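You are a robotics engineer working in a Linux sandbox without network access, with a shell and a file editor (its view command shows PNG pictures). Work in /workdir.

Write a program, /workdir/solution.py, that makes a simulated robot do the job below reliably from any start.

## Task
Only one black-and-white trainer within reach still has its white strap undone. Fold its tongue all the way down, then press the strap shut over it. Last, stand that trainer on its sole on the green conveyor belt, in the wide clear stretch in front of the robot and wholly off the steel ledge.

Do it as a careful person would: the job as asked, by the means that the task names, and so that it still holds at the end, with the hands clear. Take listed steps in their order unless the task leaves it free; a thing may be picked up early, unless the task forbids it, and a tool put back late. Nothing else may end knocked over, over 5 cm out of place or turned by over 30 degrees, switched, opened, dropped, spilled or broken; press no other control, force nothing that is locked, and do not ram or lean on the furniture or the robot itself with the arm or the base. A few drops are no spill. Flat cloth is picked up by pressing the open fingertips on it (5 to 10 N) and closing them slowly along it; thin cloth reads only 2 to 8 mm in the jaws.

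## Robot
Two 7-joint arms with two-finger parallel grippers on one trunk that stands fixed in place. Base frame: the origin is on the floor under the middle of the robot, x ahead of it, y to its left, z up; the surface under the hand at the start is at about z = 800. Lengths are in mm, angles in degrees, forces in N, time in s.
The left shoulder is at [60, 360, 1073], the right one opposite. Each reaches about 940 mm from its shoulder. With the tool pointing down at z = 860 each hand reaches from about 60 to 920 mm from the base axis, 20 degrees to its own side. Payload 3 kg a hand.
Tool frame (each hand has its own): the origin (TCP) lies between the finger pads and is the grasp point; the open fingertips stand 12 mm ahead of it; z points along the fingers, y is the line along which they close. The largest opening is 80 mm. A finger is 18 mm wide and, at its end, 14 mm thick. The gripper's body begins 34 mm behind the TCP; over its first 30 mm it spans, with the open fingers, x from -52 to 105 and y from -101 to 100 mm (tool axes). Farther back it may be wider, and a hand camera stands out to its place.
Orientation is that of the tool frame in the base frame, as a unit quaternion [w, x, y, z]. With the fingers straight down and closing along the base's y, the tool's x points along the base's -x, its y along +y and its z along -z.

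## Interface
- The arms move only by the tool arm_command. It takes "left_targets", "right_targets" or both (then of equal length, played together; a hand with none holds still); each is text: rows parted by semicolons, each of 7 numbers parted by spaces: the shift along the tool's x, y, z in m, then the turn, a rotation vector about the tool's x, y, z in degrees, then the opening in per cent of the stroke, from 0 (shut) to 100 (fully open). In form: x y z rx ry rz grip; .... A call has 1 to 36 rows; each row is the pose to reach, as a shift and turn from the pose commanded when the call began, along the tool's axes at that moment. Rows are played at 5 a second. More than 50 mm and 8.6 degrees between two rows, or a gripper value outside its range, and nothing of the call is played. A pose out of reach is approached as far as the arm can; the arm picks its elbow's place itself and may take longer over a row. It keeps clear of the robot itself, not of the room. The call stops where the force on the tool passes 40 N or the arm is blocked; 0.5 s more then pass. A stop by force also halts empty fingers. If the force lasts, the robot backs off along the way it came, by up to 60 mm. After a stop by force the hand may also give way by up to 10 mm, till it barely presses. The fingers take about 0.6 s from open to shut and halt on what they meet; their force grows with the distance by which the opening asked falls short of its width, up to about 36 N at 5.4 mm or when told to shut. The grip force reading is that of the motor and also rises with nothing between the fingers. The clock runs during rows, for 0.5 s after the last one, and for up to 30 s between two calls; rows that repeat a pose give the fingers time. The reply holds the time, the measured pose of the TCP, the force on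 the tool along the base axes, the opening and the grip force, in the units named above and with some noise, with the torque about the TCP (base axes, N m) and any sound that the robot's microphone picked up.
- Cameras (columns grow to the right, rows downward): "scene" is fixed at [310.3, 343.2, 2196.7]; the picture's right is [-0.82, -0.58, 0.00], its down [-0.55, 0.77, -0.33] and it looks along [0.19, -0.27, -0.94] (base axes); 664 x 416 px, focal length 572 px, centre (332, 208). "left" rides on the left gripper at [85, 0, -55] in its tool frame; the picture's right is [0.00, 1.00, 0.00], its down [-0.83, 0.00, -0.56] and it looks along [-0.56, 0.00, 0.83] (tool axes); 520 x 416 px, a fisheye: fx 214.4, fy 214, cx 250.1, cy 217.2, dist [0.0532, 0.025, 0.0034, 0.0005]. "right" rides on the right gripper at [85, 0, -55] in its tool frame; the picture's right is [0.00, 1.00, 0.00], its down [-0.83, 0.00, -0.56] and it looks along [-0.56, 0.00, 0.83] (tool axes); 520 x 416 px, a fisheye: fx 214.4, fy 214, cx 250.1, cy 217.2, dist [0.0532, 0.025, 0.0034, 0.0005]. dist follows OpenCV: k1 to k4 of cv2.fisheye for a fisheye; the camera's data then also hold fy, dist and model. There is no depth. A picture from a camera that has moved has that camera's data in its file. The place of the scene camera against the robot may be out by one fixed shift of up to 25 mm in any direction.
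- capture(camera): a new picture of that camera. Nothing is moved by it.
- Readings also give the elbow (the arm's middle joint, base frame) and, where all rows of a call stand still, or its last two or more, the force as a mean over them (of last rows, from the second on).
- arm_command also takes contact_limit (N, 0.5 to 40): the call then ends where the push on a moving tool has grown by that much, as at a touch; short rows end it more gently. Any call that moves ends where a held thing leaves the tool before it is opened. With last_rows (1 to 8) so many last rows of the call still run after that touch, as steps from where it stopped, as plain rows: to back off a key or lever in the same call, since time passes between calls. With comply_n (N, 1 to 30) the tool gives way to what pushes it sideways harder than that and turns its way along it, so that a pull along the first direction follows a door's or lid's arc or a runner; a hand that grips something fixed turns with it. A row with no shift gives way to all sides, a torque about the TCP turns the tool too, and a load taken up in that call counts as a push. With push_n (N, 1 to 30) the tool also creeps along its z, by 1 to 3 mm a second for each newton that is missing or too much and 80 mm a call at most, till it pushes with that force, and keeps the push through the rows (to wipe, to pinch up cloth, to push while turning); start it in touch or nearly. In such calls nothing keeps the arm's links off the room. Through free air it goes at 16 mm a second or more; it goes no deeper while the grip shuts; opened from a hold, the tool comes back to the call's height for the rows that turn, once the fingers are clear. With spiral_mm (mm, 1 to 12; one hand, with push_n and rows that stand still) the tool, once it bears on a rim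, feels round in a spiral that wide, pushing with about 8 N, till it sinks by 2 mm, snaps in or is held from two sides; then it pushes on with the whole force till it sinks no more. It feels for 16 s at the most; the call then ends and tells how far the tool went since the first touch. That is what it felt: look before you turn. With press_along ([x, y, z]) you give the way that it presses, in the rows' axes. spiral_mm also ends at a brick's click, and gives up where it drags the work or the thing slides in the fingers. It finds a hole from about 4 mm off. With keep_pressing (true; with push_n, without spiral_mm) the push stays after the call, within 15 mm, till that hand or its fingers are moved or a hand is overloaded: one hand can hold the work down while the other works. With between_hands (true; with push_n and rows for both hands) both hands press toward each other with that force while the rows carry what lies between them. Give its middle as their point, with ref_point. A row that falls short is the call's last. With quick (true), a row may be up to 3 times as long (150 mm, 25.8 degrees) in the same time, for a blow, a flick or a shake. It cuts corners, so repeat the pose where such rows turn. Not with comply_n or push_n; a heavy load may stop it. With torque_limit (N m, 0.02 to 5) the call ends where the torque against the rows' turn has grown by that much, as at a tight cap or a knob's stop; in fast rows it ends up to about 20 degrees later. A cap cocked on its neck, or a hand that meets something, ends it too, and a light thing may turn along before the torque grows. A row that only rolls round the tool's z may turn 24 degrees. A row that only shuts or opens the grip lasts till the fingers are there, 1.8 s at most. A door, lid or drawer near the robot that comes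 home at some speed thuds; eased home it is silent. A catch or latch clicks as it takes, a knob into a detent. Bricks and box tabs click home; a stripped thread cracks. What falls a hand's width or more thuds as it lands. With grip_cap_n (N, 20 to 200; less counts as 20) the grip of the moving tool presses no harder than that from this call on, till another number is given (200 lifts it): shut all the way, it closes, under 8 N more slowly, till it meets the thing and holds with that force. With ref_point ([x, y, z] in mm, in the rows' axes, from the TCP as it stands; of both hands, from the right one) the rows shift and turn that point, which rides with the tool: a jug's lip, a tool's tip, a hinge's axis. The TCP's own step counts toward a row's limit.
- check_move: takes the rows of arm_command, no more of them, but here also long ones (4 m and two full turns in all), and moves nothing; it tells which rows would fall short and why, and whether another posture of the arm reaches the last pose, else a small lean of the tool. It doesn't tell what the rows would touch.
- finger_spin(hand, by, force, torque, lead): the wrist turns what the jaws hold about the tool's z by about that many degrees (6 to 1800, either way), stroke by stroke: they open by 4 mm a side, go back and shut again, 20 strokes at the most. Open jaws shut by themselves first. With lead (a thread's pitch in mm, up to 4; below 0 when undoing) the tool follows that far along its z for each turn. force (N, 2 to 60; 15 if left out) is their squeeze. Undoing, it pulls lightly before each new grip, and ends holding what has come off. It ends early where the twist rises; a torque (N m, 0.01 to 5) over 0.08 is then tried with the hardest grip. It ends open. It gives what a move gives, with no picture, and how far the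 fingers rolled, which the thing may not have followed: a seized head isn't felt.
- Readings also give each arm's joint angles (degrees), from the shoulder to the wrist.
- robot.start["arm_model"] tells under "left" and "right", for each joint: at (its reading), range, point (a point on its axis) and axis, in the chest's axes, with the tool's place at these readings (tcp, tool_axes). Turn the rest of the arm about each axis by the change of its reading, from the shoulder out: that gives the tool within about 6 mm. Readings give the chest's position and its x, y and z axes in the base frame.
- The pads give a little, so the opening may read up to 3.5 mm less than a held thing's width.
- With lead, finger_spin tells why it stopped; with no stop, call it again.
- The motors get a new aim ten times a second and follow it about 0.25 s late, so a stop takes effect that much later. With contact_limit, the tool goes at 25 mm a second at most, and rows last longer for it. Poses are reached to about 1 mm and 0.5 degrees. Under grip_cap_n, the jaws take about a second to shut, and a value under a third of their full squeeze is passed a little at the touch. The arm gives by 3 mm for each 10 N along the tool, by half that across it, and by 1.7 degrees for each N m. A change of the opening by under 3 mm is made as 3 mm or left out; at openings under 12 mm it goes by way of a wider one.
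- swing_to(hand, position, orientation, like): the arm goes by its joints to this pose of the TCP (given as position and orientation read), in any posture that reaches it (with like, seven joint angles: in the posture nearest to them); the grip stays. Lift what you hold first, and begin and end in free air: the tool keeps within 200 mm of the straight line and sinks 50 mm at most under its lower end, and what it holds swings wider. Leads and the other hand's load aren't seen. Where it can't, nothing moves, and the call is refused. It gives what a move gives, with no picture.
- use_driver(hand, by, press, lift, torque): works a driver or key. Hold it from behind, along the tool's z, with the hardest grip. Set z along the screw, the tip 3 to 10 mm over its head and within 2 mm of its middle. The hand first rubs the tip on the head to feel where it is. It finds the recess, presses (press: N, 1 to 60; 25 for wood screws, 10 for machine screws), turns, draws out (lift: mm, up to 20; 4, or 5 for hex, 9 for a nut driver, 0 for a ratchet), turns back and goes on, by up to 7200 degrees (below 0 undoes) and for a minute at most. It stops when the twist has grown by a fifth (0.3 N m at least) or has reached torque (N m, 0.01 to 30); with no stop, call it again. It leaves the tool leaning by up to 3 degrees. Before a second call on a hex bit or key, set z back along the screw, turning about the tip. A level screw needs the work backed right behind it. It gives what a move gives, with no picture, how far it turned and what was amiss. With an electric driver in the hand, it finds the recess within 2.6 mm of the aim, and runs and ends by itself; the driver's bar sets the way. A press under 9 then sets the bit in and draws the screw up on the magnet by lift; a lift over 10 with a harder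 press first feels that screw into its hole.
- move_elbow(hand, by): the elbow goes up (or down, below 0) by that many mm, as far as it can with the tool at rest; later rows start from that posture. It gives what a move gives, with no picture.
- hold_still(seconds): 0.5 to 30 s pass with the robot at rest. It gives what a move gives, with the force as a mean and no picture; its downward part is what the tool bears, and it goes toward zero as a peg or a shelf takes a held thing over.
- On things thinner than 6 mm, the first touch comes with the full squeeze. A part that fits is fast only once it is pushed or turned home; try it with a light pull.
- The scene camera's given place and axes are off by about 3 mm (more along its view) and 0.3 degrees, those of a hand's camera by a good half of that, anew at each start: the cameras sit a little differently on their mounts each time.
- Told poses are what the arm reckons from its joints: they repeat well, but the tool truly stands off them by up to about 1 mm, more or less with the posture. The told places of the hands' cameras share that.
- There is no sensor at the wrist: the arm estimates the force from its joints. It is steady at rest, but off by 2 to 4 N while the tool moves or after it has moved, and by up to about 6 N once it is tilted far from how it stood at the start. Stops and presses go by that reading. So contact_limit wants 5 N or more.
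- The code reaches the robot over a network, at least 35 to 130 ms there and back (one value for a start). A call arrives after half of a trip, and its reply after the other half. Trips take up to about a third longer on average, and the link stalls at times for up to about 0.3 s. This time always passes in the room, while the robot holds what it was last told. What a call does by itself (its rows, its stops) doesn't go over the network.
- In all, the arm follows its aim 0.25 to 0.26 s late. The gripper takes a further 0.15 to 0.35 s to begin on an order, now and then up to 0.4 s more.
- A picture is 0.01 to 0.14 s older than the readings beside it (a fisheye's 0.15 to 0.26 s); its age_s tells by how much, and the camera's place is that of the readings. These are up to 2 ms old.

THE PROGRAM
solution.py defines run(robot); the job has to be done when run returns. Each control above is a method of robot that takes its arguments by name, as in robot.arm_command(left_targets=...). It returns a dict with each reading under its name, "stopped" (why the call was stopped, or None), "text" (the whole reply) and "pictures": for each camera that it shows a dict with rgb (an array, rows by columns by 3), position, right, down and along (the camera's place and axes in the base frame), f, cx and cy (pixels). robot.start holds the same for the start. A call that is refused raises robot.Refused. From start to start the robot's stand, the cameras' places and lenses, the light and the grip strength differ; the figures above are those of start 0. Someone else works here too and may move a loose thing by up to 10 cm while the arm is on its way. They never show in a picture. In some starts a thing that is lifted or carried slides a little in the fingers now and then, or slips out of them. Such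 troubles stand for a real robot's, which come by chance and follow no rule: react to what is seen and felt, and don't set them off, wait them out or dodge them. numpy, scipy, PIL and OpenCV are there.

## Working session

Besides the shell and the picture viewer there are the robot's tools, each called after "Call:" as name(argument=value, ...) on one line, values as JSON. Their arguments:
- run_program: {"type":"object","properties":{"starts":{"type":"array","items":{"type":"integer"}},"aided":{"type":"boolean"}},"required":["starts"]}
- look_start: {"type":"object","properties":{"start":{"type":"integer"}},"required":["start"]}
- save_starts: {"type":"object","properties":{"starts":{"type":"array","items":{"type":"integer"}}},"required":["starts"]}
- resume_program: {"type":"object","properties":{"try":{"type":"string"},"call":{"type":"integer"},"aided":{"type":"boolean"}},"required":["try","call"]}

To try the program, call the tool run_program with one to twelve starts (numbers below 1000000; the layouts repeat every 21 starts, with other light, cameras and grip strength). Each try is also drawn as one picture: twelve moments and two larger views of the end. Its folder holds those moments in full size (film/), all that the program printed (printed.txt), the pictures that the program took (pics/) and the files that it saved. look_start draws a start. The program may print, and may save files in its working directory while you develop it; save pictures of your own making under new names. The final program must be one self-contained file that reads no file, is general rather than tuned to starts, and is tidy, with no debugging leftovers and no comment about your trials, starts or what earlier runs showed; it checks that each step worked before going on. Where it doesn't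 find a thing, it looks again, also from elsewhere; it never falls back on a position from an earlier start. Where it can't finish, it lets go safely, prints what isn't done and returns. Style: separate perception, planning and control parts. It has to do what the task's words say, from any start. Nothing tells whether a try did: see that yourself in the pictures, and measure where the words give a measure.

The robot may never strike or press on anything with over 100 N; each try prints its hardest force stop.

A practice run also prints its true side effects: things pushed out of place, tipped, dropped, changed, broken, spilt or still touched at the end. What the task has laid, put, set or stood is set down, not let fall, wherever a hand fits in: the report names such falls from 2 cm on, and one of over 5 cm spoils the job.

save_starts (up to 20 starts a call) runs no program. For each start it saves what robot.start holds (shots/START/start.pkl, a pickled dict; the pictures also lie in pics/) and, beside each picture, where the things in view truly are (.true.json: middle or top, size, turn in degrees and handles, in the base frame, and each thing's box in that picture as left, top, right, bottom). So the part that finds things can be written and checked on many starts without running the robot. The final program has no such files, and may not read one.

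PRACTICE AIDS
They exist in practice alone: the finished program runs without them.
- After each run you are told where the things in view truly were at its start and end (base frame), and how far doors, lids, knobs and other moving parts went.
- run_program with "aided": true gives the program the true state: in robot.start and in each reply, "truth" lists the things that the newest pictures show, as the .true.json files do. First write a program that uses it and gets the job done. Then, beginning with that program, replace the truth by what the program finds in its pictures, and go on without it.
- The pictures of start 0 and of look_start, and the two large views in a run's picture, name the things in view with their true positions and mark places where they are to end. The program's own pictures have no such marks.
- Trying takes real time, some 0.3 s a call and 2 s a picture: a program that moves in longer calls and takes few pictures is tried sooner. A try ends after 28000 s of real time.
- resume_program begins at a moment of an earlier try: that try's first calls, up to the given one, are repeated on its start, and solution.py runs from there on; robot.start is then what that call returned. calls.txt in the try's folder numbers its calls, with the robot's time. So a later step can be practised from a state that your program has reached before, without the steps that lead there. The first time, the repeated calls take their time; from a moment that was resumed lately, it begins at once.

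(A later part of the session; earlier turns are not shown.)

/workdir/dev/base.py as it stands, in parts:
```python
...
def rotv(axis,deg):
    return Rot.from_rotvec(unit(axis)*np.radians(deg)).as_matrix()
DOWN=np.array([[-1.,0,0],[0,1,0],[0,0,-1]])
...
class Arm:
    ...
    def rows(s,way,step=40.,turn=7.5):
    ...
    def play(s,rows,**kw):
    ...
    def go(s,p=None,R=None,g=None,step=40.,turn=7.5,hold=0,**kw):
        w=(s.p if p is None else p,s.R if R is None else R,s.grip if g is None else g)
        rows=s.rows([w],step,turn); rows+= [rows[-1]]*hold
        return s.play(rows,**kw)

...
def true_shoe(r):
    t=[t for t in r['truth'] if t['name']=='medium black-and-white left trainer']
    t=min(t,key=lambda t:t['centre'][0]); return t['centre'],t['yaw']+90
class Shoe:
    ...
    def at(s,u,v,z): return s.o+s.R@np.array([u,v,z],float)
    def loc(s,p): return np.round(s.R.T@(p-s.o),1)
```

Call:
resume_program(try="runs/006_start0", call=76, aided=true)

```text
start 0: the program ran to its end; ended at 132 s after 56 calls; force stops 0; side effects: none; picture: runs/007_start0/film.png
truly, at the start (base frame, mm): shoe tongue middle [510.0, 39.0, 898.0], turned to 35.0 degrees (shut 0.0, open 75.0); hook-and-loop strap middle [484.0, -2.0, 891.0], turned to 60.0 degrees (shut 0.0, open 88.0); medium black-and-white left trainer middle [502.0, 42.0, 853.0], turned -115.0 degrees; conveyor belt top [850.0, 80.0, 800.0], turned -90.0 degrees; outer side of the collar middle [662.0, 326.0, 874.0], turned to -0.0 degrees (shut 0.0, open 28.0); shoe tongue middle [691.0, 357.0, 882.0], turned to -0.0 degrees (shut 0.0, open 75.0); inner side of the collar middle [657.0, 384.0, 874.0], turned to -0.0 degrees (shut 0.0, open 28.0); hook-and-loop strap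 middle [697.0, 376.0, 887.0], turned to -0.0 degrees (shut 0.0, open 88.0); inner side of the collar middle [649.0, 414.0, 874.0], turned to -0.0 degrees (shut 0.0, open 28.0); hook-and-loop strap middle [687.0, 430.0, 887.0], turned to -0.0 degrees (shut 0.0, open 88.0); strap end middle [492.0, 15.0, 946.0], turned to 48.0 degrees (shut 0.0, open 70.0); strap end middle [701.0, 326.0, 873.0], turned to -0.0 degrees (shut 0.0, open 70.0); shoe tongue middle [677.0, 447.0, 882.0], turned to -0.0 degrees (shut 0.0, open 75.0); outer side of the collar middle [642.0, 472.0, 874.0], turned to -0.0 degrees (shut 0.0, open 28.0); large shoe form middle [457.0, 409.0, 883.0], turned -86.0 degrees; strap end middle [681.0, 480.0, 873.0], turned to -0.0 degrees (shut 0.0, open 70.0)
truly, at the end (base frame, mm): shoe tongue middle [495.0, 36.0, 880.0], turned to -0.0 degrees (shut 0.0, open 75.0); hook-and-loop strap middle [494.0, 16.0, 885.0], turned to -0.0 degrees (shut 0.0, open 88.0); medium black-and-white left trainer middle [499.0, 33.0, 853.0], turned -115.0 degrees; conveyor belt top [850.0, 80.0, 800.0], turned -90.0 degrees; strap end middle [515.0, 61.0, 871.0], turned to -0.0 degrees (shut 0.0, open 70.0); inner side of the collar middle [456.0, 22.0, 872.0], turned to -0.0 degrees (shut 0.0, open 28.0); outer side of the collar middle [479.0, 74.0, 872.0], turned to -0.0 degrees (shut 0.0, open 28.0); medium shoe form middle [460.0, 475.0, 891.0], turned -89.0 degrees; medium shoe form middle [461.0, 475.0, 884.0], turned -89.0 degrees; medium shoe form middle [478.0, 260.0, 855.0], turned -67.0 degrees; large shoe form middle [450.0, 585.0, 898.0], turned -74.0 degrees; medium shoe form middle [461.0, 475.0, 876.0], turned -89.0 degrees; medium shoe form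 middle [478.0, 260.0, 848.0], turned -67.0 degrees; large shoe form middle [457.0, 409.0, 883.0], turned -86.0 degrees; medium shoe form middle [478.0, 260.0, 841.0], turned -67.0 degrees; large shoe form middle [450.0, 585.0, 890.0], turned -74.0 degrees
truly, parts that move: shoe tongue turns from 0 (shut) to 75 (open) degrees: 35 at the start, 35 to 35 on the way, 35 at the end; hook-and-loop strap turns from 0 (shut) to 88 (open) degrees: 60 at the start, 60 to 60 on the way, 60 at the end; outer side of the collar turns from 0 (shut) to 28 (open) degrees: -0 at the start, -0 to -0 on the way, -0 at the end; shoe tongue turns from 0 (shut) to 75 (open) degrees: -0 at the start, -0 to -0 on the way, -0 at the end; inner side of the collar turns from 0 (shut) to 28 (open) degrees: -0 at the start, -0 to -0 on the way, -0 at the end; hook-and-loop strap turns from 0 (shut) to 88 (open) degrees: -0 at the start, -0 to -0 on the way, -0 at the end; inner side of the collar turns from 0 (shut) to 28 (open) degrees: -0 at the start, -0 to -0 on the way, -0 at the end; hook-and-loop strap turns from 0 (shut) to 88 (open) degrees: -0 at the start, -0 to -0 on the way, -0 at the end
 the collar:-0.0 | of the collar:-0.0 | strap end:-0.0
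[-1.6, 1.4, 3.5] [-0.7, 1.7, 1.0] [-0.1, 0.11, -0.01] [-0.2, 0.1, 0.05] 53.8
     T shoe tongue:-0.0 | nd-loop strap:-0.0 |  left trainer:[498.0, 33.0, 853.0] yaw -115.0 tilt 0 | of the collar:-0.0 | of the collar:-0.0 | strap end:-0.0
t=111.1 r p=[433.9  63.8 888.1] err=[-0.2  0.3 16.1] F=[-9.7 -7.8 32.5] open=53.6 gf=35.0 stop=None 
t=113.8 r p=[434.9  64.3 888.5] err=[ 0.8  0.8 16.5] F=[ 1.9  1.3 -1.3] open=79.6 gf=0.1 stop=None 
t=115.1 r p=[433.7  63.5 999.7] err=[-0.4  0.  -0.3] F=[ 1.2  0.8 -0.6] open=79.6 gf=0.0 stop=None 
     T shoe tongue:-0.0 | nd-loop strap:-0.0 |  left trainer:[499.0, 34.0, 853.0] yaw -115.0 tilt 0 | of the collar:-0.0 | of the collar:-0.0 | strap end:-0.0
t=116.3 r p=[501.   33.2 930.1] err=[0.2 0.  0.1] F=[-0.2  1.3  1.1] open=79.6 gf=0.0 stop=None 
t=119.5 r p=[501.1  33.8 875.4] err=[0. 0. 0.] F=[0.6 1.1 0.1] open=79.9 gf=0.9 stop=stopped in row 6 (right hand): the force on the tool changed by as much as was asked; the commanded pose now lies on the row's line, as far along as the tool got ["stopped in row 6 (right hand): the force on the tool changed by as much as was asked; the commanded pose now lies on the row's line, as far along as the tool got"]
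2 70 [ 2.   0.7 75.4]
t=121.0 r p=[500.6  33.2 875.3] err=[-0.5 -0.6 -0.1] F=[0.9 1.  0. ] open=78.8 gf=32.1 stop=None 
     T shoe tongue:-0.0 | nd-loop strap:-0.0 |  left trainer:[498.0, 33.0, 853.0] yaw -115.0 tilt 0 | strap end:-0.0 | of the collar:-0.0 | of the collar:-0.0
t=124.0 r p=[500.6  33.5 890.6] err=[-0.5 -0.3  0.2] F=[ 0.4  0.7 -3.1] open=78.1 gf=29.3 stop=None 
     T shoe tongue:-0.0 | nd-loop strap:-0.0 |  left trainer:[498.0, 33.0, 867.0] yaw -114.0 tilt 1 | strap end:-0.0 | of the collar:-0.0 | of the collar:-0.0
[1.0, 1.0, 0.1] [0.2, 0.6, -3.0] [-0.17, 0.09, 0.14] [-0.15, 0.05, 0.04] 78.1
     T shoe tongue:-0.0 | nd-loop strap:-0.0 |  left trainer:[498.0, 33.0, 867.0] yaw -114.0 tilt 1 | strap end:-0.0 | of the collar:-0.0 | of the collar:-0.0
t=129.0 r p=[501.1  33.4 877.1] err=[ 0.  -0.4  1.7] F=[-0.3  0.6  0.2] open=78.1 gf=29.1 stop=None 
t=130.3 r p=[500.9  33.3 876. ] err=[-0.2 -0.5  0.6] F=[ 0.3  1.4 -0.7] open=79.9 gf=0.0 stop=None 
t=131.7 r p=[ 500.7   32.9 1000. ] err=[-0.1 -0.3  0. ] F=[ 0.9  0.8 -1.8] open=79.9 gf=0.1 stop=None 
     T shoe tongue:-0.0 | nd-loop strap:-0.0 |  left trainer:[499.0, 33.0, 853.0] yaw -115.0 tilt 0 | strap end:-0.0 | of the collar:-0.0 | of the collar:-0.0
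```

```bash
cd /workdir; cat runs/007*/printed.txt | sed 's/| of the collar:-0.0//g'
```

```text
t=60.5 l p=[ 449.8  480.  1150.4] err=[-0.2  0.   0.4] F=[ 0.1 -1.9 -0.1] open=79.9 gf=0.0 stop=None 
t=63.7 r p=[ 471.8   47.9 1000.2] err=[0.5 0.3 0.2] F=[0.5 0.8 1.9] open=79.6 gf=0.1 stop=None 
     T shoe tongue:-0.0 | nd-loop strap:-0.0 |  left trainer:[494.0, 37.0, 853.0] yaw -115.0 tilt 0   | strap end:-0.0
t=64.7 r p=[471.8  46.8 930.8] err=[-0.4 -0.3  0.8] F=[2.4 0.3 0. ] open=79.6 gf=0.2 stop=None 
t=67.6 r p=[472.4  47.1 871.4] err=[ 0.2 -0.  -0.6] F=[ 1.4 -0.7 -0.4] open=79.6 gf=0.0 stop=None 
-24 72 [-23.8   0.   71.4]
t=69.5 r p=[472.3  47.2 871.5] err=[ 0.1  0.1 -0.5] F=[ 1.6 -0.1 -0.2] open=72.4 gf=35.9 stop=None 
     T shoe tongue:-0.0 | nd-loop strap:-0.0 |  left trainer:[493.0, 36.0, 853.0] yaw -115.0 tilt 0   | strap end:-0.0
t=72.5 r p=[472.2  46.5 887.2] err=[-0.  -0.6  0.2] F=[ 0.  -0.7 -2.3] open=72.4 gf=36.4 stop=None 
     T shoe tongue:-0.0 | nd-loop strap:-0.0 |  left trainer:[493.0, 36.0, 868.0] yaw -115.0 tilt 0   | strap end:-0.0
[1.8, 0.0, -0.2] [-0.1, -0.9, -2.4] [-0.01, 0.27, 0.01] [0.05, 0.08, 0.02] 72.4
     T shoe tongue:-0.0 | nd-loop strap:-0.0 |  left trainer:[493.0, 36.0, 868.0] yaw -115.0 tilt 0   | strap end:-0.0
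t=77.4 r p=[471.6  47.6 871.8] err=[-0.6  0.5 -0.2] F=[-0.8  0.1 -2.6] open=72.4 gf=35.9 stop=None 
t=79.0 r p=[471.9  47.4 871.7] err=[-0.3  0.3 -0.3] F=[-0.6  0.  -0.9] open=79.9 gf=0.1 stop=None 
t=80.3 r p=[471.4  47.  999.4] err=[-0.8 -0.1 -0.6] F=[ 0.9 -0.3 -2.8] open=79.9 gf=0.1 stop=None 
     T shoe tongue:-0.0 | nd-loop strap:-0.0 |  left trainer:[493.0, 37.0, 853.0] yaw -115.0 tilt 0   | strap end:-0.0
t=81.3 r p=[451.7  55.6 930.6] err=[-0.5 -0.4  0.6] F=[-1.   1.1  1. ] open=79.9 gf=0.1 stop=None 
t=84.2 r p=[451.8  55.9 872.6] err=[-0.4 -0.1  0.6] F=[0.6 0.7 0.9] open=79.9 gf=0.0 stop=None 
-45 72 [-45.3  -0.3  72.6]
t=85.9 r p=[451.8  56.  872.5] err=[-0.4 -0.   0.5] F=[0.3 0.7 1.2] open=69.1 gf=35.6 stop=None 
     T shoe tongue:-0.0 | nd-loop strap:-0.0 |  left trainer:[492.0, 36.0, 853.0] yaw -115.0 tilt 0   | strap end:-0.0
t=88.8 r p=[452.   56.5 887.2] err=[-0.2  0.5  0.2] F=[-1.1  0.3 -2.6] open=69.1 gf=35.3 stop=None 
     T shoe tongue:-0.0 | nd-loop strap:-0.0 |  left trainer:[492.0, 37.0, 862.0] yaw -115.0 tilt 8   | strap end:-0.0
[0.3, 0.5, 1.2] [-1.4, 0.3, -2.2] [-0.1, 0.07, -0.01] [-0.02, -0.04, -0.04] 69.1
     T shoe tongue:-0.0 | nd-loop strap:-0.0 |  left trainer:[492.0, 37.0, 862.0] yaw -115.0 tilt 8   | strap end:-0.0
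t=93.8 r p=[452.1  56.2 873.1] err=[-0.1  0.2  1.1] F=[-0.4  0.4  0.3] open=68.9 gf=34.9 stop=None 
t=95.4 r p=[452.   55.9 872.2] err=[-0.2 -0.1  0.2] F=[-0.7 -0.3  0.4] open=79.9 gf=0.1 stop=None 
t=96.7 r p=[452.5  55.8 999.7] err=[ 0.3 -0.2 -0.3] F=[ 1.   1.2 -1.9] open=79.9 gf=0.1 stop=None 
     T shoe tongue:-0.0 | nd-loop strap:-0.0 |  left trainer:[493.0, 36.0, 853.0] yaw -115.0 tilt 0   | strap end:-0.0
t=97.7 r p=[433.3  62.9 930.6] err=[-0.8 -0.6  0.6] F=[0.7 1.2 0.7] open=79.9 gf=0.1 stop=None 
t=100.6 r p=[434.   63.5 872.6] err=[-0.1  0.   0.6] F=[ 0.6  1.7 -0.5] open=79.9 gf=0.1 stop=None 
-65 72 [-65.1  -0.   72.6]
t=102.5 r p=[433.5  63.9 874. ] err=[-0.6  0.4  2. ] F=[-1.7  1.4  3.4] open=63.7 gf=35.8 stop=None 
     T shoe tongue:-0.0 | nd-loop strap:-0.0 |  left trainer:[493.0, 36.0, 853.0] yaw -115.0 tilt 0   | strap end:-0.0
t=106.1 r p=[434.   63.5 888.2] err=[-0.1  0.   1.2] F=[-0.1  2.6  0.2] open=53.8 gf=35.2 stop=None 
     T shoe tongue:-0.0 | nd-loop strap:-0.0 |  left trainer:[498.0, 33.0, 853.0] yaw -115.0 tilt 0   | strap end:-0.0
[-1.6, 1.4, 3.5] [-0.7, 1.7, 1.0] [-0.1, 0.11, -0.01] [-0.2, 0.1, 0.05] 53.8
     T shoe tongue:-0.0 | nd-loop strap:-0.0 |  left trainer:[498.0, 33.0, 853.0] yaw -115.0 tilt 0   | strap end:-0.0
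t=111.1 r p=[433.9  63.8 888.1] err=[-0.2  0.3 16.1] F=[-9.7 -7.8 32.5] open=53.6 gf=35.0 stop=None 
t=113.8 r p=[434.9  64.3 888.5] err=[ 0.8  0.8 16.5] F=[ 1.9  1.3 -1.3] open=79.6 gf=0.1 stop=None 
t=115.1 r p=[433.7  63.5 999.7] err=[-0.4  0.  -0.3] F=[ 1.2  0.8 -0.6] open=79.6 gf=0.0 stop=None 
     T shoe tongue:-0.0 | nd-loop strap:-0.0 |  left trainer:[499.0, 34.0, 853.0] yaw -115.0 tilt 0   | strap end:-0.0
t=116.3 r p=[501.   33.2 930.1] err=[0.2 0.  0.1] F=[-0.2  1.3  1.1] open=79.6 gf=0.0 stop=None 
t=119.5 r p=[501.1  33.8 875.4] err=[0. 0. 0.] F=[0.6 1.1 0.1] open=79.9 gf=0.9 stop=stopped in row 6 (right hand): the force on the tool changed by as much as was asked; the commanded pose now lies on the row's line, as far along as the tool got ["stopped in row 6 (right hand): the force on the tool changed by as much as was asked; the commanded pose now lies on the row's line, as far along as the tool got"]
2 70 [ 2.   0.7 75.4]
t=121.0 r p=[500.6  33.2 875.3] err=[-0.5 -0.6 -0.1] F=[0.9 1.  0. ] open=78.8 gf=32.1 stop=None 
     T shoe tongue:-0.0 | nd-loop strap:-0.0 |  left trainer:[498.0, 33.0, 853.0] yaw -115.0 tilt 0 | strap end:-0.0  
t=124.0 r p=[500.6  33.5 890.6] err=[-0.5 -0.3  0.2] F=[ 0.4  0.7 -3.1] open=78.1 gf=29.3 stop=None 
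     T shoe tongue:-0.0 | nd-loop strap:-0.0 |  left trainer:[498.0, 33.0, 867.0] yaw -114.0 tilt 1 | strap end:-0.0  
[1.0, 1.0, 0.1] [0.2, 0.6, -3.0] [-0.17, 0.09, 0.14] [-0.15, 0.05, 0.04] 78.1
     T shoe tongue:-0.0 | nd-loop strap:-0.0 |  left trainer:[498.0, 33.0, 867.0] yaw -114.0 tilt 1 | strap end:-0.0  
t=129.0 r p=[501.1  33.4 877.1] err=[ 0.  -0.4  1.7] F=[-0.3  0.6  0.2] open=78.1 gf=29.1 stop=None 
t=130.3 r p=[500.9  33.3 876. ] err=[-0.2 -0.5  0.6] F=[ 0.3  1.4 -0.7] open=79.9 gf=0.0 stop=None 
t=131.7 r p=[ 500.7   32.9 1000. ] err=[-0.1 -0.3  0. ] F=[ 0.9  0.8 -1.8] open=79.9 gf=0.1 stop=None 
     T shoe tongue:-0.0 | nd-loop strap:-0.0 |  left trainer:[499.0, 33.0, 853.0] yaw -115.0 tilt 0 | strap end:-0.0  
```

```bash
cd /workdir; cat > dev/t4.py <<'E'
def run(robot):
    q=lambda a,r:(print('STOP',r['stopped'][:60],np.round(a.mp),a.force) if r['stopped'] else None)
    L=Arm(robot,'left',q); A=Arm(robot,'right',q)
    belt=[t for t in robot.start['truth'] if t['name']=='conveyor belt'][0]['top']
    rec=[]; last=[Shoe(*true_shoe(robot.start))]
    def look(cam,tag):
        r=robot.capture(camera=cam)
        T=[t for t in r['truth'] if t['name']=='medium black-and-white left trainer']
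        if not T: print(tag,'unseen'); return last[0]
        t=min(T,key=lambda t:np.hypot(*(np.array(t['centre'][:2])-(last[0].o[:2] if tag not in('placed','end','carry') else (800,belt[1])))))
        ang={x['name'][-5:]:x['now'] for x in r['truth'] if 'now' in x and 'collar' not in x['name'] and np.hypot(*(np.array(x['centre'][:2])-t['centre'][:2]))<55}
        print(f"{r['clock']:.0f}",tag,[int(x) for x in t['centre']],t['yaw'],t['tilt'],list(ang.values()))
        rec.append(dict(tag=tag,pic=r['pictures'][cam],shoe=t,ang=ang))
        last[0]=Shoe(t['centre'],t['yaw']+90); return last[0]
    L.go([400,480,1150]); A.go([400,-480,1150])
    S=look('scene','scene')
    side=rotv([0,0,1],90)@DOWN
    def top(tag):
        S=last[0]
        A.go(S.at(-10,85,275),S.R@side,0,hold=1); return look('right',tag)
    S=top('top0')
    for k in range(3):
        R=S.R@rotv([1,0,0],-25)@side
        tcp=lambda u,v,z:S.at(u,v,z)-12*R[:,2]
        A.play(A.rows([(tcp(45,45,200),R,0),(tcp(45,10,124),R,0),(tcp(45,10,124),R,0)]))
        S0=S; S=look('right','pre_tongue')
        if np.linalg.norm(S.o-S0.o)<4: break
        A.go(A.p-R[:,2]*100); S=top('top0')
    way=[(tcp(31-56*np.cos(a)+12.5,10,68+56*np.sin(a)),R,0) for a in np.radians([75,62,52,42,35])]
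    A.play(A.rows(way,step=6))
    A.go(tcp(-2.5,10,88),step=3,contact_limit=8); print(S.loc(A.mp+12*R[:,2]))
    A.go(A.p-R[:,2]*110)
    S=top('top1')
    R=S.R@rotv([1,0,0],15)@side
    A.play(A.rows([(tcp(2,-80,210),R,0),(tcp(2,-72,112),R,0),(tcp(2,-72,112),R,0)]))
    S=look('right','pre_strap')
    way=[(tcp(2,-38.5+50*np.cos(a)-9,62+50*np.sin(a)),R,0) for a in np.radians([100,85,70,58,48])]
    A.play(A.rows(way,step=6))
    r=A.go(tcp(2,-10,85),step=3,contact_limit=12); print(S.loc(A.mp+12*R[:,2]),[l for l in r['text'].split('\n') if 'sound' in l or 'click' in l])
    A.go(A.p+[0,0,100])
    S=top('top2')
    A.go([400,-480,1150],DOWN)
    look('scene','scene2')
    L.go(S.at(75,0,275),S.R@DOWN,100,hold=1); S=look('left','top3')
    L.go(S.at(-22,0,140),S.R@DOWN,100,hold=1); S=look('left','pre_grasp')
    L.go(S.at(-22,0,110),S.R@DOWN,100)
    L.go(S.at(-22,0,72),step=5,contact_limit=10)
    L.go(g=0,hold=2); print('grip',L.opening,L.r['left_grasp_force']); look('left','held')
    L.go(L.p+[0,0,12],step=4); look('left','lifted')
    G=Shoe((800,belt[1]+40),0)
    L.go(G.at(-22,0,84),DOWN,step=15,turn=3,hold=1); print('grip',L.opening,L.r['left_grasp_force'],np.round(L.mp-L.p)); look('left','carry')
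    L.go(G.at(-22,0,66),step=3,contact_limit=6); print(G.loc(L.mp))
    L.go(g=100,hold=2)
    L.go(L.p+[0,0,60],step=15)
    L.go(G.at(-10,0,275),hold=1); look('left','placed')
    L.go([400,480,1150]); look('scene','end')
    pickle.dump(rec,open('rec.pkl','wb'))
E
cat dev/base.py dev/t4.py > solution.py
```

```text
(no output)
```

Call:
run_program(starts=[1,2,3,4,5,6], aided=true)

```text
start 1: the program crashed; ended at 5 s after 3 calls; force stops 0; side effects: none; picture: runs/008_start1/film.png
truly, at the start (base frame, mm): shoe tongue middle [510.0, 89.0, 898.0], turned to 35.0 degrees (shut 0.0, open 75.0); hook-and-loop strap middle [484.0, 48.0, 891.0], turned to 60.0 degrees (shut 0.0, open 88.0); medium black-and-white left trainer middle [502.0, 92.0, 853.0], turned -115.0 degrees; conveyor belt top [850.0, 130.0, 800.0], turned -90.0 degrees; outer side of the collar middle [692.0, -184.0, 872.0], turned to -0.0 degrees (shut 0.0, open 28.0); shoe tongue middle [721.0, -156.0, 880.0], turned to -0.0 degrees (shut 0.0, open 75.0); hook-and-loop strap middle [729.0, -138.0, 885.0], turned to -0.0 degrees (shut 0.0, open 88.0); inner side of the collar middle [691.0, -128.0, 872.0], turned to -0.0 degrees (shut 0.0, open 28.0); strap end middle [729.0, -187.0, 871.0], turned to -0.0 degrees (shut 0.0, open 70.0); hook-and-loop strap middle [713.0, -270.0, 887.0], turned to -0.0 degrees (shut 0.0, open 88.0); inner side of the collar middle [672.0, -275.0, 874.0], turned to -0.0 degrees (shut 0.0, open 28.0); shoe tongue middle [712.0, -290.0, 882.0], turned to -0.0 degrees (shut 0.0, open 75.0); outer side of the collar middle [693.0, -329.0, 874.0], turned to -0.0 degrees (shut 0.0, open 28.0); outer side of the collar middle [662.0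, 376.0, 874.0], turned to -0.0 degrees (shut 0.0, open 28.0); medium black-and-white right trainer middle [726.0, -155.0, 853.0], turned -90.0 degrees; strap end middle [731.0, -317.0, 873.0], turned to -0.0 degrees (shut 0.0, open 70.0)
truly, at the end (base frame, mm): shoe tongue middle [510.0, 89.0, 898.0], turned to 35.0 degrees (shut 0.0, open 75.0); hook-and-loop strap middle [484.0, 48.0, 891.0], turned to 60.0 degrees (shut 0.0, open 88.0); medium black-and-white left trainer middle [502.0, 92.0, 853.0], turned -115.0 degrees; conveyor belt top [850.0, 130.0, 800.0], turned -90.0 degrees; medium shoe form middle [460.0, 525.0, 891.0], turned -89.0 degrees; large shoe form middle [457.0, 459.0, 883.0], turned -86.0 degrees; medium shoe form middle [461.0, 525.0, 884.0], turned -89.0 degrees; large shoe form middle [457.0, 459.0, 875.0], turned -86.0 degrees; medium shoe form middle [461.0, 525.0, 876.0], turned -89.0 degrees; large shoe form middle [457.0, 459.0, 867.0], turned -86.0 degrees; medium shoe form middle [461.0, 525.0, 869.0], turned -89.0 degrees; large shoe form middle [457.0, 459.0, 860.0], turned -86.0 degrees; medium shoe form middle [461.0, 525.0, 862.0], turned -89.0 degrees; large shoe form middle [450.0, 635.0, 898.0], turned -74.0 degrees; large shoe form middle [457.0, 459.0, 852.0], turned -86.0 degrees; medium shoe form middle [461.0, 525.0, 855.0], turned -89.0 degrees
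truly, parts that move: shoe tongue turns from 0 (shut) to 75 (open) degrees: 35 at the start, 35 to 35 on the way, 35 at the end; hook-and-loop strap turns from 0 (shut) to 88 (open) degrees: 60 at the start, 60 to 60 on the way, 60 at the end; outer side of the collar turns from 0 (shut) to 28 (open) degrees: -0 at the start, -0 to -0 on the way, -0 at the end; shoe tongue turns from 0 (shut) to 75 (open) degrees: -0 at the start, -0 to -0 on the way, -0 at the end; hook-and-loop strap turns from 0 (shut) to 88 (open) degrees: -0 at the start, -0 to -0 on the way, -0 at the end; inner side of the collar turns from 0 (shut) to 28 (open) degrees: -0 at the start, -0 to -0 on the way, -0 at the end; strap end turns from 0 (shut) to 70 (open) degrees: -0 at the start, -0 to -0 on the way, -0 at the end; hook-and-loop strap turns from 0 (shut) to 88 (open) degrees: -0 at the start, -0 to -0 on the way, -0 at the end
Traceback (most recent call last):
  File "solution.py", line 105, in run
    S=look('scene','scene')
  File "solution.py", line 101, in look
    print(f"{r['clock']:.0f}",tag,[int(x) for x in t['centre']],t['yaw'],t['tilt'],list(ang.values()))
             ~^^^^^^^^^
KeyError: 'clock'

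start 2: the program crashed; ended at 5 s after 3 calls; force stops 0; side effects: none; picture: runs/008_start2/film.png
truly, at the start (base frame, mm): shoe tongue middle [510.0, -11.0, 898.0], turned to 35.0 degrees (shut 0.0, open 75.0); hook-and-loop strap middle [484.0, -52.0, 891.0], turned to 60.0 degrees (shut 0.0, open 88.0); medium black-and-white left trainer middle [502.0, -8.0, 853.0], turned -115.0 degrees; conveyor belt top [850.0, 30.0, 800.0], turned -90.0 degrees; strap end middle [492.0, -35.0, 946.0], turned to 48.0 degrees (shut 0.0, open 70.0); medium shoe form middle [478.0, 210.0, 855.0], turned -67.0 degrees; large shoe form middle [457.0, 358.0, 883.0], turned -86.0 degrees; medium shoe form middle [478.0, 210.0, 848.0], turned -67.0 degrees; large shoe form middle [457.0, 358.0, 875.0], turned -86.0 degrees; outer side of the collar middle [662.0, 276.0, 874.0], turned to -0.0 degrees (shut 0.0, open 28.0); large shoe form middle [457.0, 358.0, 867.0], turned -86.0 degrees; medium shoe form middle [478.0, 210.0, 841.0], turned -67.0 degrees; small shoe form middle [459.0, 275.0, 838.0], turned -84.0 degrees; inner side of the collar middle [691.0, -228.0, 872.0], turned to -0.0 degrees (shut 0.0, open 28.0); large shoe form middle [457.0, 358.0, 860.0], turned -86.0 degrees; medium shoe form middle [478.0, 210.0, 834.0], turned -67.0 degrees
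truly, at the end (base frame, mm): shoe tongue middle [510.0, -11.0, 898.0], turned to 35.0 degrees (shut 0.0, open 75.0); hook-and-loop strap middle [484.0, -52.0, 891.0], turned to 60.0 degrees (shut 0.0, open 88.0); medium black-and-white left trainer middle [502.0, -8.0, 853.0], turned -115.0 degrees; conveyor belt top [850.0, 30.0, 800.0], turned -90.0 degrees; large shoe form middle [450.0, 535.0, 898.0], turned -74.0 degrees; large shoe form middle [450.0, 535.0, 890.0], turned -74.0 degrees; medium shoe form middle [461.0, 425.0, 891.0], turned -89.0 degrees; large shoe form middle [450.0, 535.0, 883.0], turned -74.0 degrees; medium shoe form middle [461.0, 425.0, 884.0], turned -89.0 degrees; large shoe form middle [481.0, -447.0, 883.0], turned -94.0 degrees; large shoe form middle [450.0, 535.0, 875.0], turned -74.0 degrees; medium shoe form middle [461.0, 425.0, 876.0], turned -89.0 degrees; large shoe form middle [481.0, -447.0, 875.0], turned -94.0 degrees; medium shoe form middle [461.0, 425.0, 869.0], turned -89.0 degrees; large shoe form middle [450.0, 535.0, 867.0], turned -74.0 degrees; large shoe form middle [481.0, -447.0, 867.0], turned -94.0 degrees
truly, parts that move: shoe tongue turns from 0 (shut) to 75 (open) degrees: 35 at the start, 35 to 35 on the way, 35 at the end; hook-and-loop strap turns from 0 (shut) to 88 (open) degrees: 60 at the start, 60 to 60 on the way, 60 at the end; strap end turns from 0 (shut) to 70 (open) degrees: 48 at the start, 48 to 48 on the way, 48 at the end; outer side of the collar turns from 0 (shut) to 28 (open) degrees: -0 at the start, -0 to -0 on the way, -0 at the end; inner side of the collar turns from 0 (shut) to 28 (open) degrees: -0 at the start, -0 to -0 on the way, -0 at the end; shoe tongue turns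 from 0 (shut) to 75 (open) degrees: 35 at the start, 35 to 35 on the way, 35 at the end; hook-and-loop strap turns from 0 (shut) to 88 (open) degrees: 60 at the start, 60 to 60 on the way, 60 at the end; hook-and-loop strap turns from 0 (shut) to 88 (open) degrees: -0 at the start, -0 to -0 on the way, -0 at the end
Traceback (most recent call last):
  File "solution.py", line 105, in run
    S=look('scene','scene')
  File "solution.py", line 101, in look
    print(f"{r['clock']:.0f}",tag,[int(x) for x in t['centre']],t['yaw'],t['tilt'],list(ang.values()))
             ~^^^^^^^^^
KeyError: 'clock'

start 3: the program crashed; ended at 4 s after 3 calls; force stops 0; side effects: none; picture: runs/008_start3/film.png
truly, at the start (base frame, mm): shoe tongue middle [510.0, 39.0, 898.0], turned to 35.0 degrees (shut 0.0, open 75.0); hook-and-loop strap middle [484.0, -2.0, 891.0], turned to 60.0 degrees (shut 0.0, open 88.0); medium black-and-white left trainer middle [502.0, 42.0, 853.0], turned -115.0 degrees; conveyor belt top [850.0, 80.0, 800.0], turned -90.0 degrees; medium shoe form middle [472.0, -303.0, 849.0], turned -89.0 degrees; outer side of the collar middle [692.0, -234.0, 872.0], turned to -0.0 degrees (shut 0.0, open 28.0); inner side of the collar middle [672.0, -325.0, 874.0], turned to -0.0 degrees (shut 0.0, open 28.0); large shoe form middle [481.0, -397.0, 883.0], turned -94.0 degrees; small shoe form middle [446.0, -226.0, 845.0], turned -84.0 degrees; large shoe form middle [457.0, 409.0, 883.0], turned -86.0 degrees; medium shoe form middle [472.0, -303.0, 841.0], turned -89.0 degrees; inner side of the collar middle [691.0, -178.0, 872.0], turned to -0.0 degrees (shut 0.0, open 28.0); large shoe form middle [481.0, -397.0, 875.0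], turned -94.0 degrees; hook-and-loop strap middle [713.0, -320.0, 887.0], turned to -0.0 degrees (shut 0.0, open 88.0); small shoe form middle [446.0, -226.0, 838.0], turned -84.0 degrees; shoe tongue middle [721.0, -206.0, 880.0], turned to -0.0 degrees (shut 0.0, open 75.0)
truly, at the end (base frame, mm): shoe tongue middle [510.0, 39.0, 898.0], turned to 35.0 degrees (shut 0.0, open 75.0); hook-and-loop strap middle [484.0, -2.0, 891.0], turned to 60.0 degrees (shut 0.0, open 88.0); medium black-and-white left trainer middle [502.0, 42.0, 853.0], turned -115.0 degrees; conveyor belt top [850.0, 80.0, 800.0], turned -90.0 degrees; medium shoe form middle [460.0, 475.0, 891.0], turned -89.0 degrees; medium shoe form middle [461.0, 475.0, 884.0], turned -89.0 degrees; large shoe form middle [450.0, 585.0, 898.0], turned -74.0 degrees; medium shoe form middle [461.0, 475.0, 876.0], turned -89.0 degrees; large shoe form middle [457.0, 409.0, 883.0], turned -86.0 degrees; large shoe form middle [450.0, 585.0, 890.0], turned -74.0 degrees; medium shoe form middle [461.0, 475.0, 869.0], turned -89.0 degrees; large shoe form middle [457.0, 409.0, 875.0], turned -86.0 degrees; large shoe form middle [481.0, -397.0, 883.0], turned -94.0 degrees; large shoe form middle [450.0, 585.0, 883.0], turned -74.0 degrees; medium shoe form middle [461.0, 475.0, 862.0], turned -89.0 degrees; large shoe form middle [457.0, 409.0, 867.0], turned -86.0 degrees
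truly, parts that move: shoe tongue turns from 0 (shut) to 75 (open) degrees: 35 at the start, 35 to 35 on the way, 35 at the end; hook-and-loop strap turns from 0 (shut) to 88 (open) degrees: 60 at the start, 60 to 60 on the way, 60 at the end; outer side of the collar turns from 0 (shut) to 28 (open) degrees: -0 at the start, -0 to -0 on the way, -0 at the end; inner side of the collar turns from 0 (shut) to 28 (open) degrees: -0 at the start, -0 to -0 on the way, -0 at the end; inner side of the collar turns from 0 (shut) to 28 (open) degrees: -0 at the start, -0 to -0 on the way, -0 at the end; hook-and-loop strap turns from 0 (shut) to 88 (open) degrees: -0 at the start, -0 to -0 on the way, -0 at the end; shoe tongue turns from 0 (shut) to 75 (open) degrees: -0 at the start, -0 to -0 on the way, -0 at the end; shoe tongue turns from 0 (shut) to 75 (open) degrees: 35 at the start, 35 to 35 on the way, 35 at the end
Traceback (most recent call last):
  File "solution.py", line 105, in run
    S=look('scene','scene')
  File "solution.py", line 101, in look
    print(f"{r['clock']:.0f}",tag,[int(x) for x in t['centre']],t['yaw'],t['tilt'],list(ang.values()))
             ~^^^^^^^^^
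KeyError: 'clock'

start 4: the program crashed; ended at 5 s after 3 calls; force stops 0; side effects: none; picture: runs/008_start4/film.png
truly, at the start (base frame, mm): shoe tongue middle [510.0, 89.0, 898.0], turned to 35.0 degrees (shut 0.0, open 75.0); hook-and-loop strap middle [484.0, 48.0, 891.0], turned to 60.0 degrees (shut 0.0, open 88.0); medium black-and-white left trainer middle [502.0, 92.0, 853.0], turned -115.0 degrees; conveyor belt top [850.0, 130.0, 800.0], turned -90.0 degrees; strap end middle [492.0, 65.0, 946.0], turned to 48.0 degrees (shut 0.0, open 70.0); medium shoe form middle [478.0, 310.0, 855.0], turned -67.0 degrees; medium shoe form middle [478.0, 310.0, 848.0], turned -67.0 degrees; medium shoe form middle [478.0, 310.0, 841.0], turned -67.0 degrees; medium shoe form middle [478.0, 310.0, 834.0], turned -67.0 degrees; inner side of the collar middle [458.0, 81.0, 872.0], turned to -0.0 degrees (shut 0.0, open 28.0); small shoe form middle [446.0, -176.0, 845.0], turned -84.0 degrees; medium shoe form middle [478.0, 310.0, 827.0], turned -67.0 degrees; small shoe form middle [446.0, -176.0, 838.0], turned -84.0 degrees; outer side of the collar middle [482.0, 133.0, 872.0], turned to -0.0 degrees (shut 0.0, open 28.0); small shoe form middle [446.0, -176.0, 831.0], turned -84.0 degrees; small shoe form middle [459.0, 375.0, 838.0], turned -84.0 degrees
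truly, at the end (base frame, mm): shoe tongue middle [510.0, 89.0, 898.0], turned to 35.0 degrees (shut 0.0, open 75.0); hook-and-loop strap middle [484.0, 48.0, 891.0], turned to 60.0 degrees (shut 0.0, open 88.0); medium black-and-white left trainer middle [502.0, 92.0, 853.0], turned -115.0 degrees; conveyor belt top [850.0, 130.0, 800.0], turned -90.0 degrees; medium shoe form middle [460.0, 525.0, 891.0], turned -89.0 degrees; large shoe form middle [457.0, 459.0, 883.0], turned -86.0 degrees; medium shoe form middle [461.0, 525.0, 884.0], turned -89.0 degrees; large shoe form middle [457.0, 459.0, 875.0], turned -86.0 degrees; medium shoe form middle [461.0, 525.0, 876.0], turned -89.0 degrees; large shoe form middle [457.0, 459.0, 867.0], turned -86.0 degrees; medium shoe form middle [461.0, 525.0, 869.0], turned -89.0 degrees; large shoe form middle [457.0, 459.0, 860.0], turned -86.0 degrees; medium shoe form middle [461.0, 525.0, 862.0], turned -89.0 degrees; large shoe form middle [450.0, 635.0, 898.0], turned -74.0 degrees; large shoe form middle [457.0, 459.0, 852.0], turned -86.0 degrees; large shoe form middle [450.0, 635.0, 890.0], turned -74.0 degrees
truly, parts that move: shoe tongue turns from 0 (shut) to 75 (open) degrees: 35 at the start, 35 to 35 on the way, 35 at the end; hook-and-loop strap turns from 0 (shut) to 88 (open) degrees: 60 at the start, 60 to 60 on the way, 60 at the end; strap end turns from 0 (shut) to 70 (open) degrees: 48 at the start, 48 to 48 on the way, 48 at the end; inner side of the collar turns from 0 (shut) to 28 (open) degrees: -0 at the start, -0 to -0 on the way, -0 at the end; outer side of the collar turns from 0 (shut) to 28 (open) degrees: -0 at the start, -0 to -0 on the way, -0 at the end
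Traceback (most recent call last):
  File "solution.py", line 105, in run
    S=look('scene','scene')
  File "solution.py", line 101, in look
    print(f"{r['clock']:.0f}",tag,[int(x) for x in t['centre']],t['yaw'],t['tilt'],list(ang.values()))
             ~^^^^^^^^^
KeyError: 'clock'

start 5: the program crashed; ended at 5 s after 3 calls; force stops 0; side effects: none; picture: runs/008_start5/film.png
truly, at the start (base frame, mm): shoe tongue middle [510.0, -11.0, 898.0], turned to 35.0 degrees (shut 0.0, open 75.0); hook-and-loop strap middle [484.0, -52.0, 891.0], turned to 60.0 degrees (shut 0.0, open 88.0); medium black-and-white left trainer middle [502.0, -8.0, 853.0], turned -115.0 degrees; conveyor belt top [850.0, 30.0, 800.0], turned -90.0 degrees; large shoe form middle [457.0, 359.0, 883.0], turned -86.0 degrees; large shoe form middle [457.0, 359.0, 875.0], turned -86.0 degrees; medium shoe form middle [478.0, 210.0, 855.0], turned -67.0 degrees; large shoe form middle [457.0, 359.0, 867.0], turned -86.0 degrees; medium shoe form middle [478.0, 210.0, 848.0], turned -67.0 degrees; small shoe form middle [446.0, -276.0, 845.0], turned -84.0 degrees; large shoe form middle [457.0, 359.0, 860.0], turned -86.0 degrees; medium shoe form middle [478.0, 210.0, 841.0], turned -67.0 degrees; small shoe form middle [459.0, 275.0, 838.0], turned -84.0 degrees; outer side of the collar middle [662.0, 276.0, 874.0], turned to -0.0 degrees (shut 0.0, open 28.0); small shoe form middle [446.0, -276.0, 838.0], turned -84.0 degrees; large shoe form middle [457.0, 359.0, 852.0], turned -86.0 degrees
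truly, at the end (base frame, mm): shoe tongue middle [510.0, -11.0, 898.0], turned to 35.0 degrees (shut 0.0, open 75.0); hook-and-loop strap middle [484.0, -52.0, 891.0], turned to 60.0 degrees (shut 0.0, open 88.0); medium black-and-white left trainer middle [502.0, -8.0, 853.0], turned -115.0 degrees; conveyor belt top [850.0, 30.0, 800.0], turned -90.0 degrees; large shoe form middle [450.0, 535.0, 898.0], turned -74.0 degrees; large shoe form middle [450.0, 535.0, 890.0], turned -74.0 degrees; medium shoe form middle [460.0, 425.0, 891.0], turned -89.0 degrees; large shoe form middle [450.0, 535.0, 883.0], turned -74.0 degrees; medium shoe form middle [461.0, 425.0, 884.0], turned -89.0 degrees; large shoe form middle [481.0, -447.0, 883.0], turned -94.0 degrees; large shoe form middle [450.0, 535.0, 875.0], turned -74.0 degrees; medium shoe form middle [461.0, 425.0, 876.0], turned -89.0 degrees; large shoe form middle [481.0, -447.0, 875.0], turned -94.0 degrees; large shoe form middle [450.0, 535.0, 867.0], turned -74.0 degrees; medium shoe form middle [461.0, 425.0, 869.0], turned -89.0 degrees; large shoe form middle [481.0, -447.0, 867.0], turned -94.0 degrees
truly, parts that move: shoe tongue turns from 0 (shut) to 75 (open) degrees: 35 at the start, 35 to 35 on the way, 35 at the end; hook-and-loop strap turns from 0 (shut) to 88 (open) degrees: 60 at the start, 60 to 60 on the way, 60 at the end; outer side of the collar turns from 0 (shut) to 28 (open) degrees: -0 at the start, -0 to -0 on the way, -0 at the end; strap end turns from 0 (shut) to 70 (open) degrees: 48 at the start, 48 to 48 on the way, 48 at the end
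Traceback (most recent call last):
  File "solution.py", line 105, in run
    S=look('scene','scene')
  File "solution.py", line 101, in look
    print(f"{r['clock']:.0f}",tag,[int(x) for x in t['centre']],t['yaw'],t['tilt'],list(ang.values()))
             ~^^^^^^^^^
KeyError: 'clock'

start 6: the program crashed; ended at 5 s after 3 calls; force stops 0; side effects: none; picture: runs/008_start6/film.png
truly, at the start (base frame, mm): shoe tongue middle [510.0, 89.0, 898.0], turned to 35.0 degrees (shut 0.0, open 75.0); hook-and-loop strap middle [484.0, 48.0, 891.0], turned to 60.0 degrees (shut 0.0, open 88.0); medium black-and-white left trainer middle [502.0, 92.0, 853.0], turned -115.0 degrees; conveyor belt top [850.0, 130.0, 800.0], turned -90.0 degrees; hook-and-loop strap middle [729.0, -138.0, 885.0], turned to -0.0 degrees (shut 0.0, open 88.0); inner side of the collar middle [691.0, -128.0, 872.0], turned to -0.0 degrees (shut 0.0, open 28.0); shoe tongue middle [721.0, -156.0, 880.0], turned to -0.0 degrees (shut 0.0, open 75.0); outer side of the collar middle [692.0, -184.0, 872.0], turned to -0.0 degrees (shut 0.0, open 28.0); medium shoe form middle [478.0, 310.0, 855.0], turned -67.0 degrees; medium shoe form middle [478.0, 310.0, 848.0], turned -67.0 degrees; strap end middle [729.0, -187.0, 871.0], turned to -0.0 degrees (shut 0.0, open 70.0); medium shoe form middle [478.0, 310.0, 841.0], turned -67.0 degrees; outer side of the collar middle [662.0, 376.0, 874.0], turned to -0.0 degrees (shut 0.0, open 28.0); medium shoe form middle [478.0, 310.0, 834.0], turned -67.0 degrees; large shoe form middle [457.0, 459.0, 883.0], turned -86.0 degrees; medium shoe form middle [478.0, 310.0, 827.0], turned -67.0 degrees
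truly, at the end (base frame, mm): shoe tongue middle [510.0, 89.0, 898.0], turned to 35.0 degrees (shut 0.0, open 75.0); hook-and-loop strap middle [484.0, 48.0, 891.0], turned to 60.0 degrees (shut 0.0, open 88.0); medium black-and-white left trainer middle [502.0, 92.0, 853.0], turned -115.0 degrees; conveyor belt top [850.0, 130.0, 800.0], turned -90.0 degrees; medium shoe form middle [460.0, 525.0, 891.0], turned -89.0 degrees; large shoe form middle [457.0, 459.0, 883.0], turned -86.0 degrees; medium shoe form middle [461.0, 525.0, 884.0], turned -89.0 degrees; large shoe form middle [457.0, 459.0, 875.0], turned -86.0 degrees; medium shoe form middle [461.0, 525.0, 876.0], turned -89.0 degrees; large shoe form middle [457.0, 459.0, 867.0], turned -86.0 degrees; medium shoe form middle [461.0, 525.0, 869.0], turned -89.0 degrees; large shoe form middle [457.0, 459.0, 860.0], turned -86.0 degrees; medium shoe form middle [461.0, 525.0, 862.0], turned -89.0 degrees; large shoe form middle [450.0, 635.0, 898.0], turned -74.0 degrees; large shoe form middle [457.0, 459.0, 852.0], turned -86.0 degrees; medium shoe form middle [461.0, 525.0, 855.0], turned -89.0 degrees
truly, parts that move: shoe tongue turns from 0 (shut) to 75 (open) degrees: 35 at the start, 35 to 35 on the way, 35 at the end; hook-and-loop strap turns from 0 (shut) to 88 (open) degrees: 60 at the start, 60 to 60 on the way, 60 at the end; hook-and-loop strap turns from 0 (shut) to 88 (open) degrees: -0 at the start, -0 to -0 on the way, -0 at the end; inner side of the collar turns from 0 (shut) to 28 (open) degrees: -0 at the start, -0 to -0 on the way, -0 at the end; shoe tongue turns from 0 (shut) to 75 (open) degrees: -0 at the start, -0 to -0 on the way, -0 at the end; outer side of the collar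 turns from 0 (shut) to 28 (open) degrees: -0 at the start, -0 to -0 on the way, -0 at the end; strap end turns from 0 (shut) to 70 (open) degrees: -0 at the start, -0 to -0 on the way, -0 at the end; outer side of the collar turns from 0 (shut) to 28 (open) degrees: -0 at the start, -0 to -0 on the way, -0 at the end
Traceback (most recent call last):
  File "solution.py", line 105, in run
    S=look('scene','scene')
  File "solution.py", line 101, in look
    print(f"{r['clock']:.0f}",tag,[int(x) for x in t['centre']],t['yaw'],t['tilt'],list(ang.values()))
             ~^^^^^^^^^
KeyError: 'clock'
```

```bash
cd /workdir; sed -i "s/{r\['clock'\]:.0f}\",tag/{max(A.r['clock'],L.r['clock']):.0f}\",tag/" dev/t4.py; cat dev/base.py dev/t4.py > solution.py; grep -n "max(A.r" solution.py | cut -c1-80
```

```text
101:        print(f"{max(A.r['clock'],L.r['clock']):.0f}",tag,[int(x) for x in t
```

Call:
run_program(starts=[1], aided=true)

```text
start 1: the program ran to its end; ended at 59 s after 40 calls; force stops 0; side effects: none; picture: runs/009_start1/film.png
truly, at the start (base frame, mm): shoe tongue middle [510.0, 89.0, 898.0], turned to 35.0 degrees (shut 0.0, open 75.0); hook-and-loop strap middle [484.0, 48.0, 891.0], turned to 60.0 degrees (shut 0.0, open 88.0); medium black-and-white left trainer middle [502.0, 92.0, 853.0], turned -115.0 degrees; conveyor belt top [850.0, 130.0, 800.0], turned -90.0 degrees; outer side of the collar middle [692.0, -184.0, 872.0], turned to -0.0 degrees (shut 0.0, open 28.0); shoe tongue middle [721.0, -156.0, 880.0], turned to -0.0 degrees (shut 0.0, open 75.0); hook-and-loop strap middle [729.0, -138.0, 885.0], turned to -0.0 degrees (shut 0.0, open 88.0); inner side of the collar middle [691.0, -128.0,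 872.0], turned to -0.0 degrees (shut 0.0, open 28.0); strap end middle [729.0, -187.0, 871.0], turned to -0.0 degrees (shut 0.0, open 70.0); hook-and-loop strap middle [713.0, -270.0, 887.0], turned to -0.0 degrees (shut 0.0, open 88.0); inner side of the collar middle [672.0, -275.0, 874.0], turned to -0.0 degrees (shut 0.0, open 28.0); shoe tongue middle [712.0, -290.0, 882.0], turned to -0.0 degrees (shut 0.0, open 75.0); outer side of the collar middle [693.0, -329.0, 874.0], turned to -0.0 degrees (shut 0.0, open 28.0); outer side of the collar middle [662.0, 376.0, 874.0], turned to -0.0 degrees (shut 0.0, open 28.0); medium black-and-white right trainer middle [726.0, -155.0, 853.0], turned -90.0 degrees; strap end middle [731.0, -317.0, 873.0], turned to -0.0 degrees (shut 0.0, open 70.0)
truly, at the end (base frame, mm): shoe tongue middle [796.0, 170.0, 880.0], turned to -0.0 degrees (shut 0.0, open 75.0); hook-and-loop strap middle [803.0, 152.0, 885.0], turned to -0.0 degrees (shut 0.0, open 88.0); medium black-and-white left trainer middle [800.0, 169.0, 853.0], turned -90.0 degrees; conveyor belt top [850.0, 130.0, 800.0], turned -90.0 degrees; medium shoe form middle [460.0, 525.0, 891.0], turned -89.0 degrees; large shoe form middle [457.0, 459.0, 883.0], turned -86.0 degrees; medium shoe form middle [461.0, 525.0, 884.0], turned -89.0 degrees; large shoe form middle [457.0, 459.0, 875.0], turned -86.0 degrees; medium shoe form middle [461.0, 525.0, 876.0], turned -89.0 degrees; large shoe form middle [457.0, 459.0, 867.0], turned -86.0 degrees; medium shoe form middle [461.0, 525.0, 869.0], turned -89.0 degrees; large shoe form middle [457.0, 459.0, 860.0], turned -86.0 degrees; large shoe form middle [450.0, 635.0, 898.0], turned -74.0 degrees; large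 shoe form middle [457.0, 459.0, 852.0], turned -86.0 degrees; large shoe form middle [450.0, 635.0, 890.0], turned -74.0 degrees; large shoe form middle [481.0, -347.0, 883.0], turned -94.0 degrees
truly, parts that move: shoe tongue turns from 0 (shut) to 75 (open) degrees: 35 at the start, 35 to 35 on the way, 35 at the end; hook-and-loop strap turns from 0 (shut) to 88 (open) degrees: 60 at the start, 60 to 60 on the way, 60 at the end; outer side of the collar turns from 0 (shut) to 28 (open) degrees: -0 at the start, -0 to -0 on the way, -0 at the end; shoe tongue turns from 0 (shut) to 75 (open) degrees: -0 at the start, -0 to -0 on the way, -0 at the end; hook-and-loop strap turns from 0 (shut) to 88 (open) degrees: -0 at the start, -0 to -0 on the way, -0 at the end; inner side of the collar turns from 0 (shut) to 28 (open) degrees: -0 at the start, -0 to -0 on the way, -0 at the end; strap end turns from 0 (shut) to 70 (open) degrees: -0 at the start, -0 to -0 on the way, -0 at the end; hook-and-loop strap turns from 0 (shut) to 88 (open) degrees: -0 at the start, -0 to -0 on the way, -0 at the end
4 scene [502, 92, 853] -115.0 0 [35.0, 60.0]
9 top0 [502, 92, 853] -115.0 0 [35.0, 60.0, 48.0]
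11 pre_tongue [502, 92, 853] -115.0 0 [35.0, 60.0, 48.0]
STOP stopped in row 5 (right hand): the force on the tool changed [507. 107. 901.] [2.2 0.4 1.6]
[-2.  10.1 89.8]
19 top1 [501, 92, 853] -115.0 0 [-0.0, 60.0, 48.0]
21 pre_strap [501, 92, 853] -115.0 0 [-0.0, 60.0, 48.0]
STOP stopped in row 5 (right hand): the force on the tool changed [496.  78. 905.] [ 0.8 -0.3  3.3]
[  1.4 -11.6  93. ] []
29 top2 [501, 93, 853] -115.0 0 [-0.0, -0.0, -0.0]
33 scene2 [501, 93, 853] -115.0 0 [-0.0, -0.0]
36 top3 [501, 93, 853] -115.0 0 [-0.0, -0.0, -0.0]
38 pre_grasp [501, 93, 853] -115.0 0 [-0.0, -0.0, -0.0]
grip 72.2 31.7
43 held [501, 92, 853] -115.0 0 [-0.0, -0.0, -0.0]
44 lifted [501, 93, 865] -115.0 0 [-0.0, -0.0, -0.0]
grip 72.2 31.4 [ 0.  0. -0.]
49 carry [800, 170, 865] -90.0 0 [-0.0, -0.0, -0.0]
STOP stopped in row 6 (left hand): the force on the tool changed  [778. 170. 872.] [ 0.7 -0.1 -0.4]
[-22.2   0.   71.9]
56 placed [800, 169, 853] -90.0 0 [-0.0, -0.0, -0.0]
59 end [800, 169, 853] -90.0 0 [-0.0, -0.0]
```

```bash
cd /workdir; sed -n 5,11p runs/009_start1/calls.txt; cat > dev/t5.py <<'E'
def run(robot):
    A=Arm(robot,'right',lambda a,r:None); A.grip=0
    S=Shoe((502,92),-25); R=A.R
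    tcp=lambda u,v,z:S.at(u,v,z)-12*R[:,2]
    for z in (100,98,96,94,92,90,88,86):
        A.go(tcp(-2.5,10,z),hold=3); r=robot.capture(camera='right')
        print(z,S.loc(A.mp+12*R[:,2]),np.round(S.R.T@A.force,1),[(t['centre'],t.get('now',t.get('tilt'))) for t in r['truth'] if t['centre'][0]<550 and ('tongue' in t['name'] or 'trainer' in t['name'])] if False else [(t['centre'],t.get('now',t.get('tilt'))) for t in r['truth'] if 'centre' in t and t['centre'][0]<550 and ('tongue' in t['name'] or 'trainer' in t['name'])])
E
cat dev/base.py dev/t5.py > solution.py
```

```text
5 8.8 s capture
6 10.9 s arm_command
7 11.0 s capture
8 14.0 s arm_command
9 15.9 s arm_command
10 17.1 s arm_command
11 18.7 s arm_command
```

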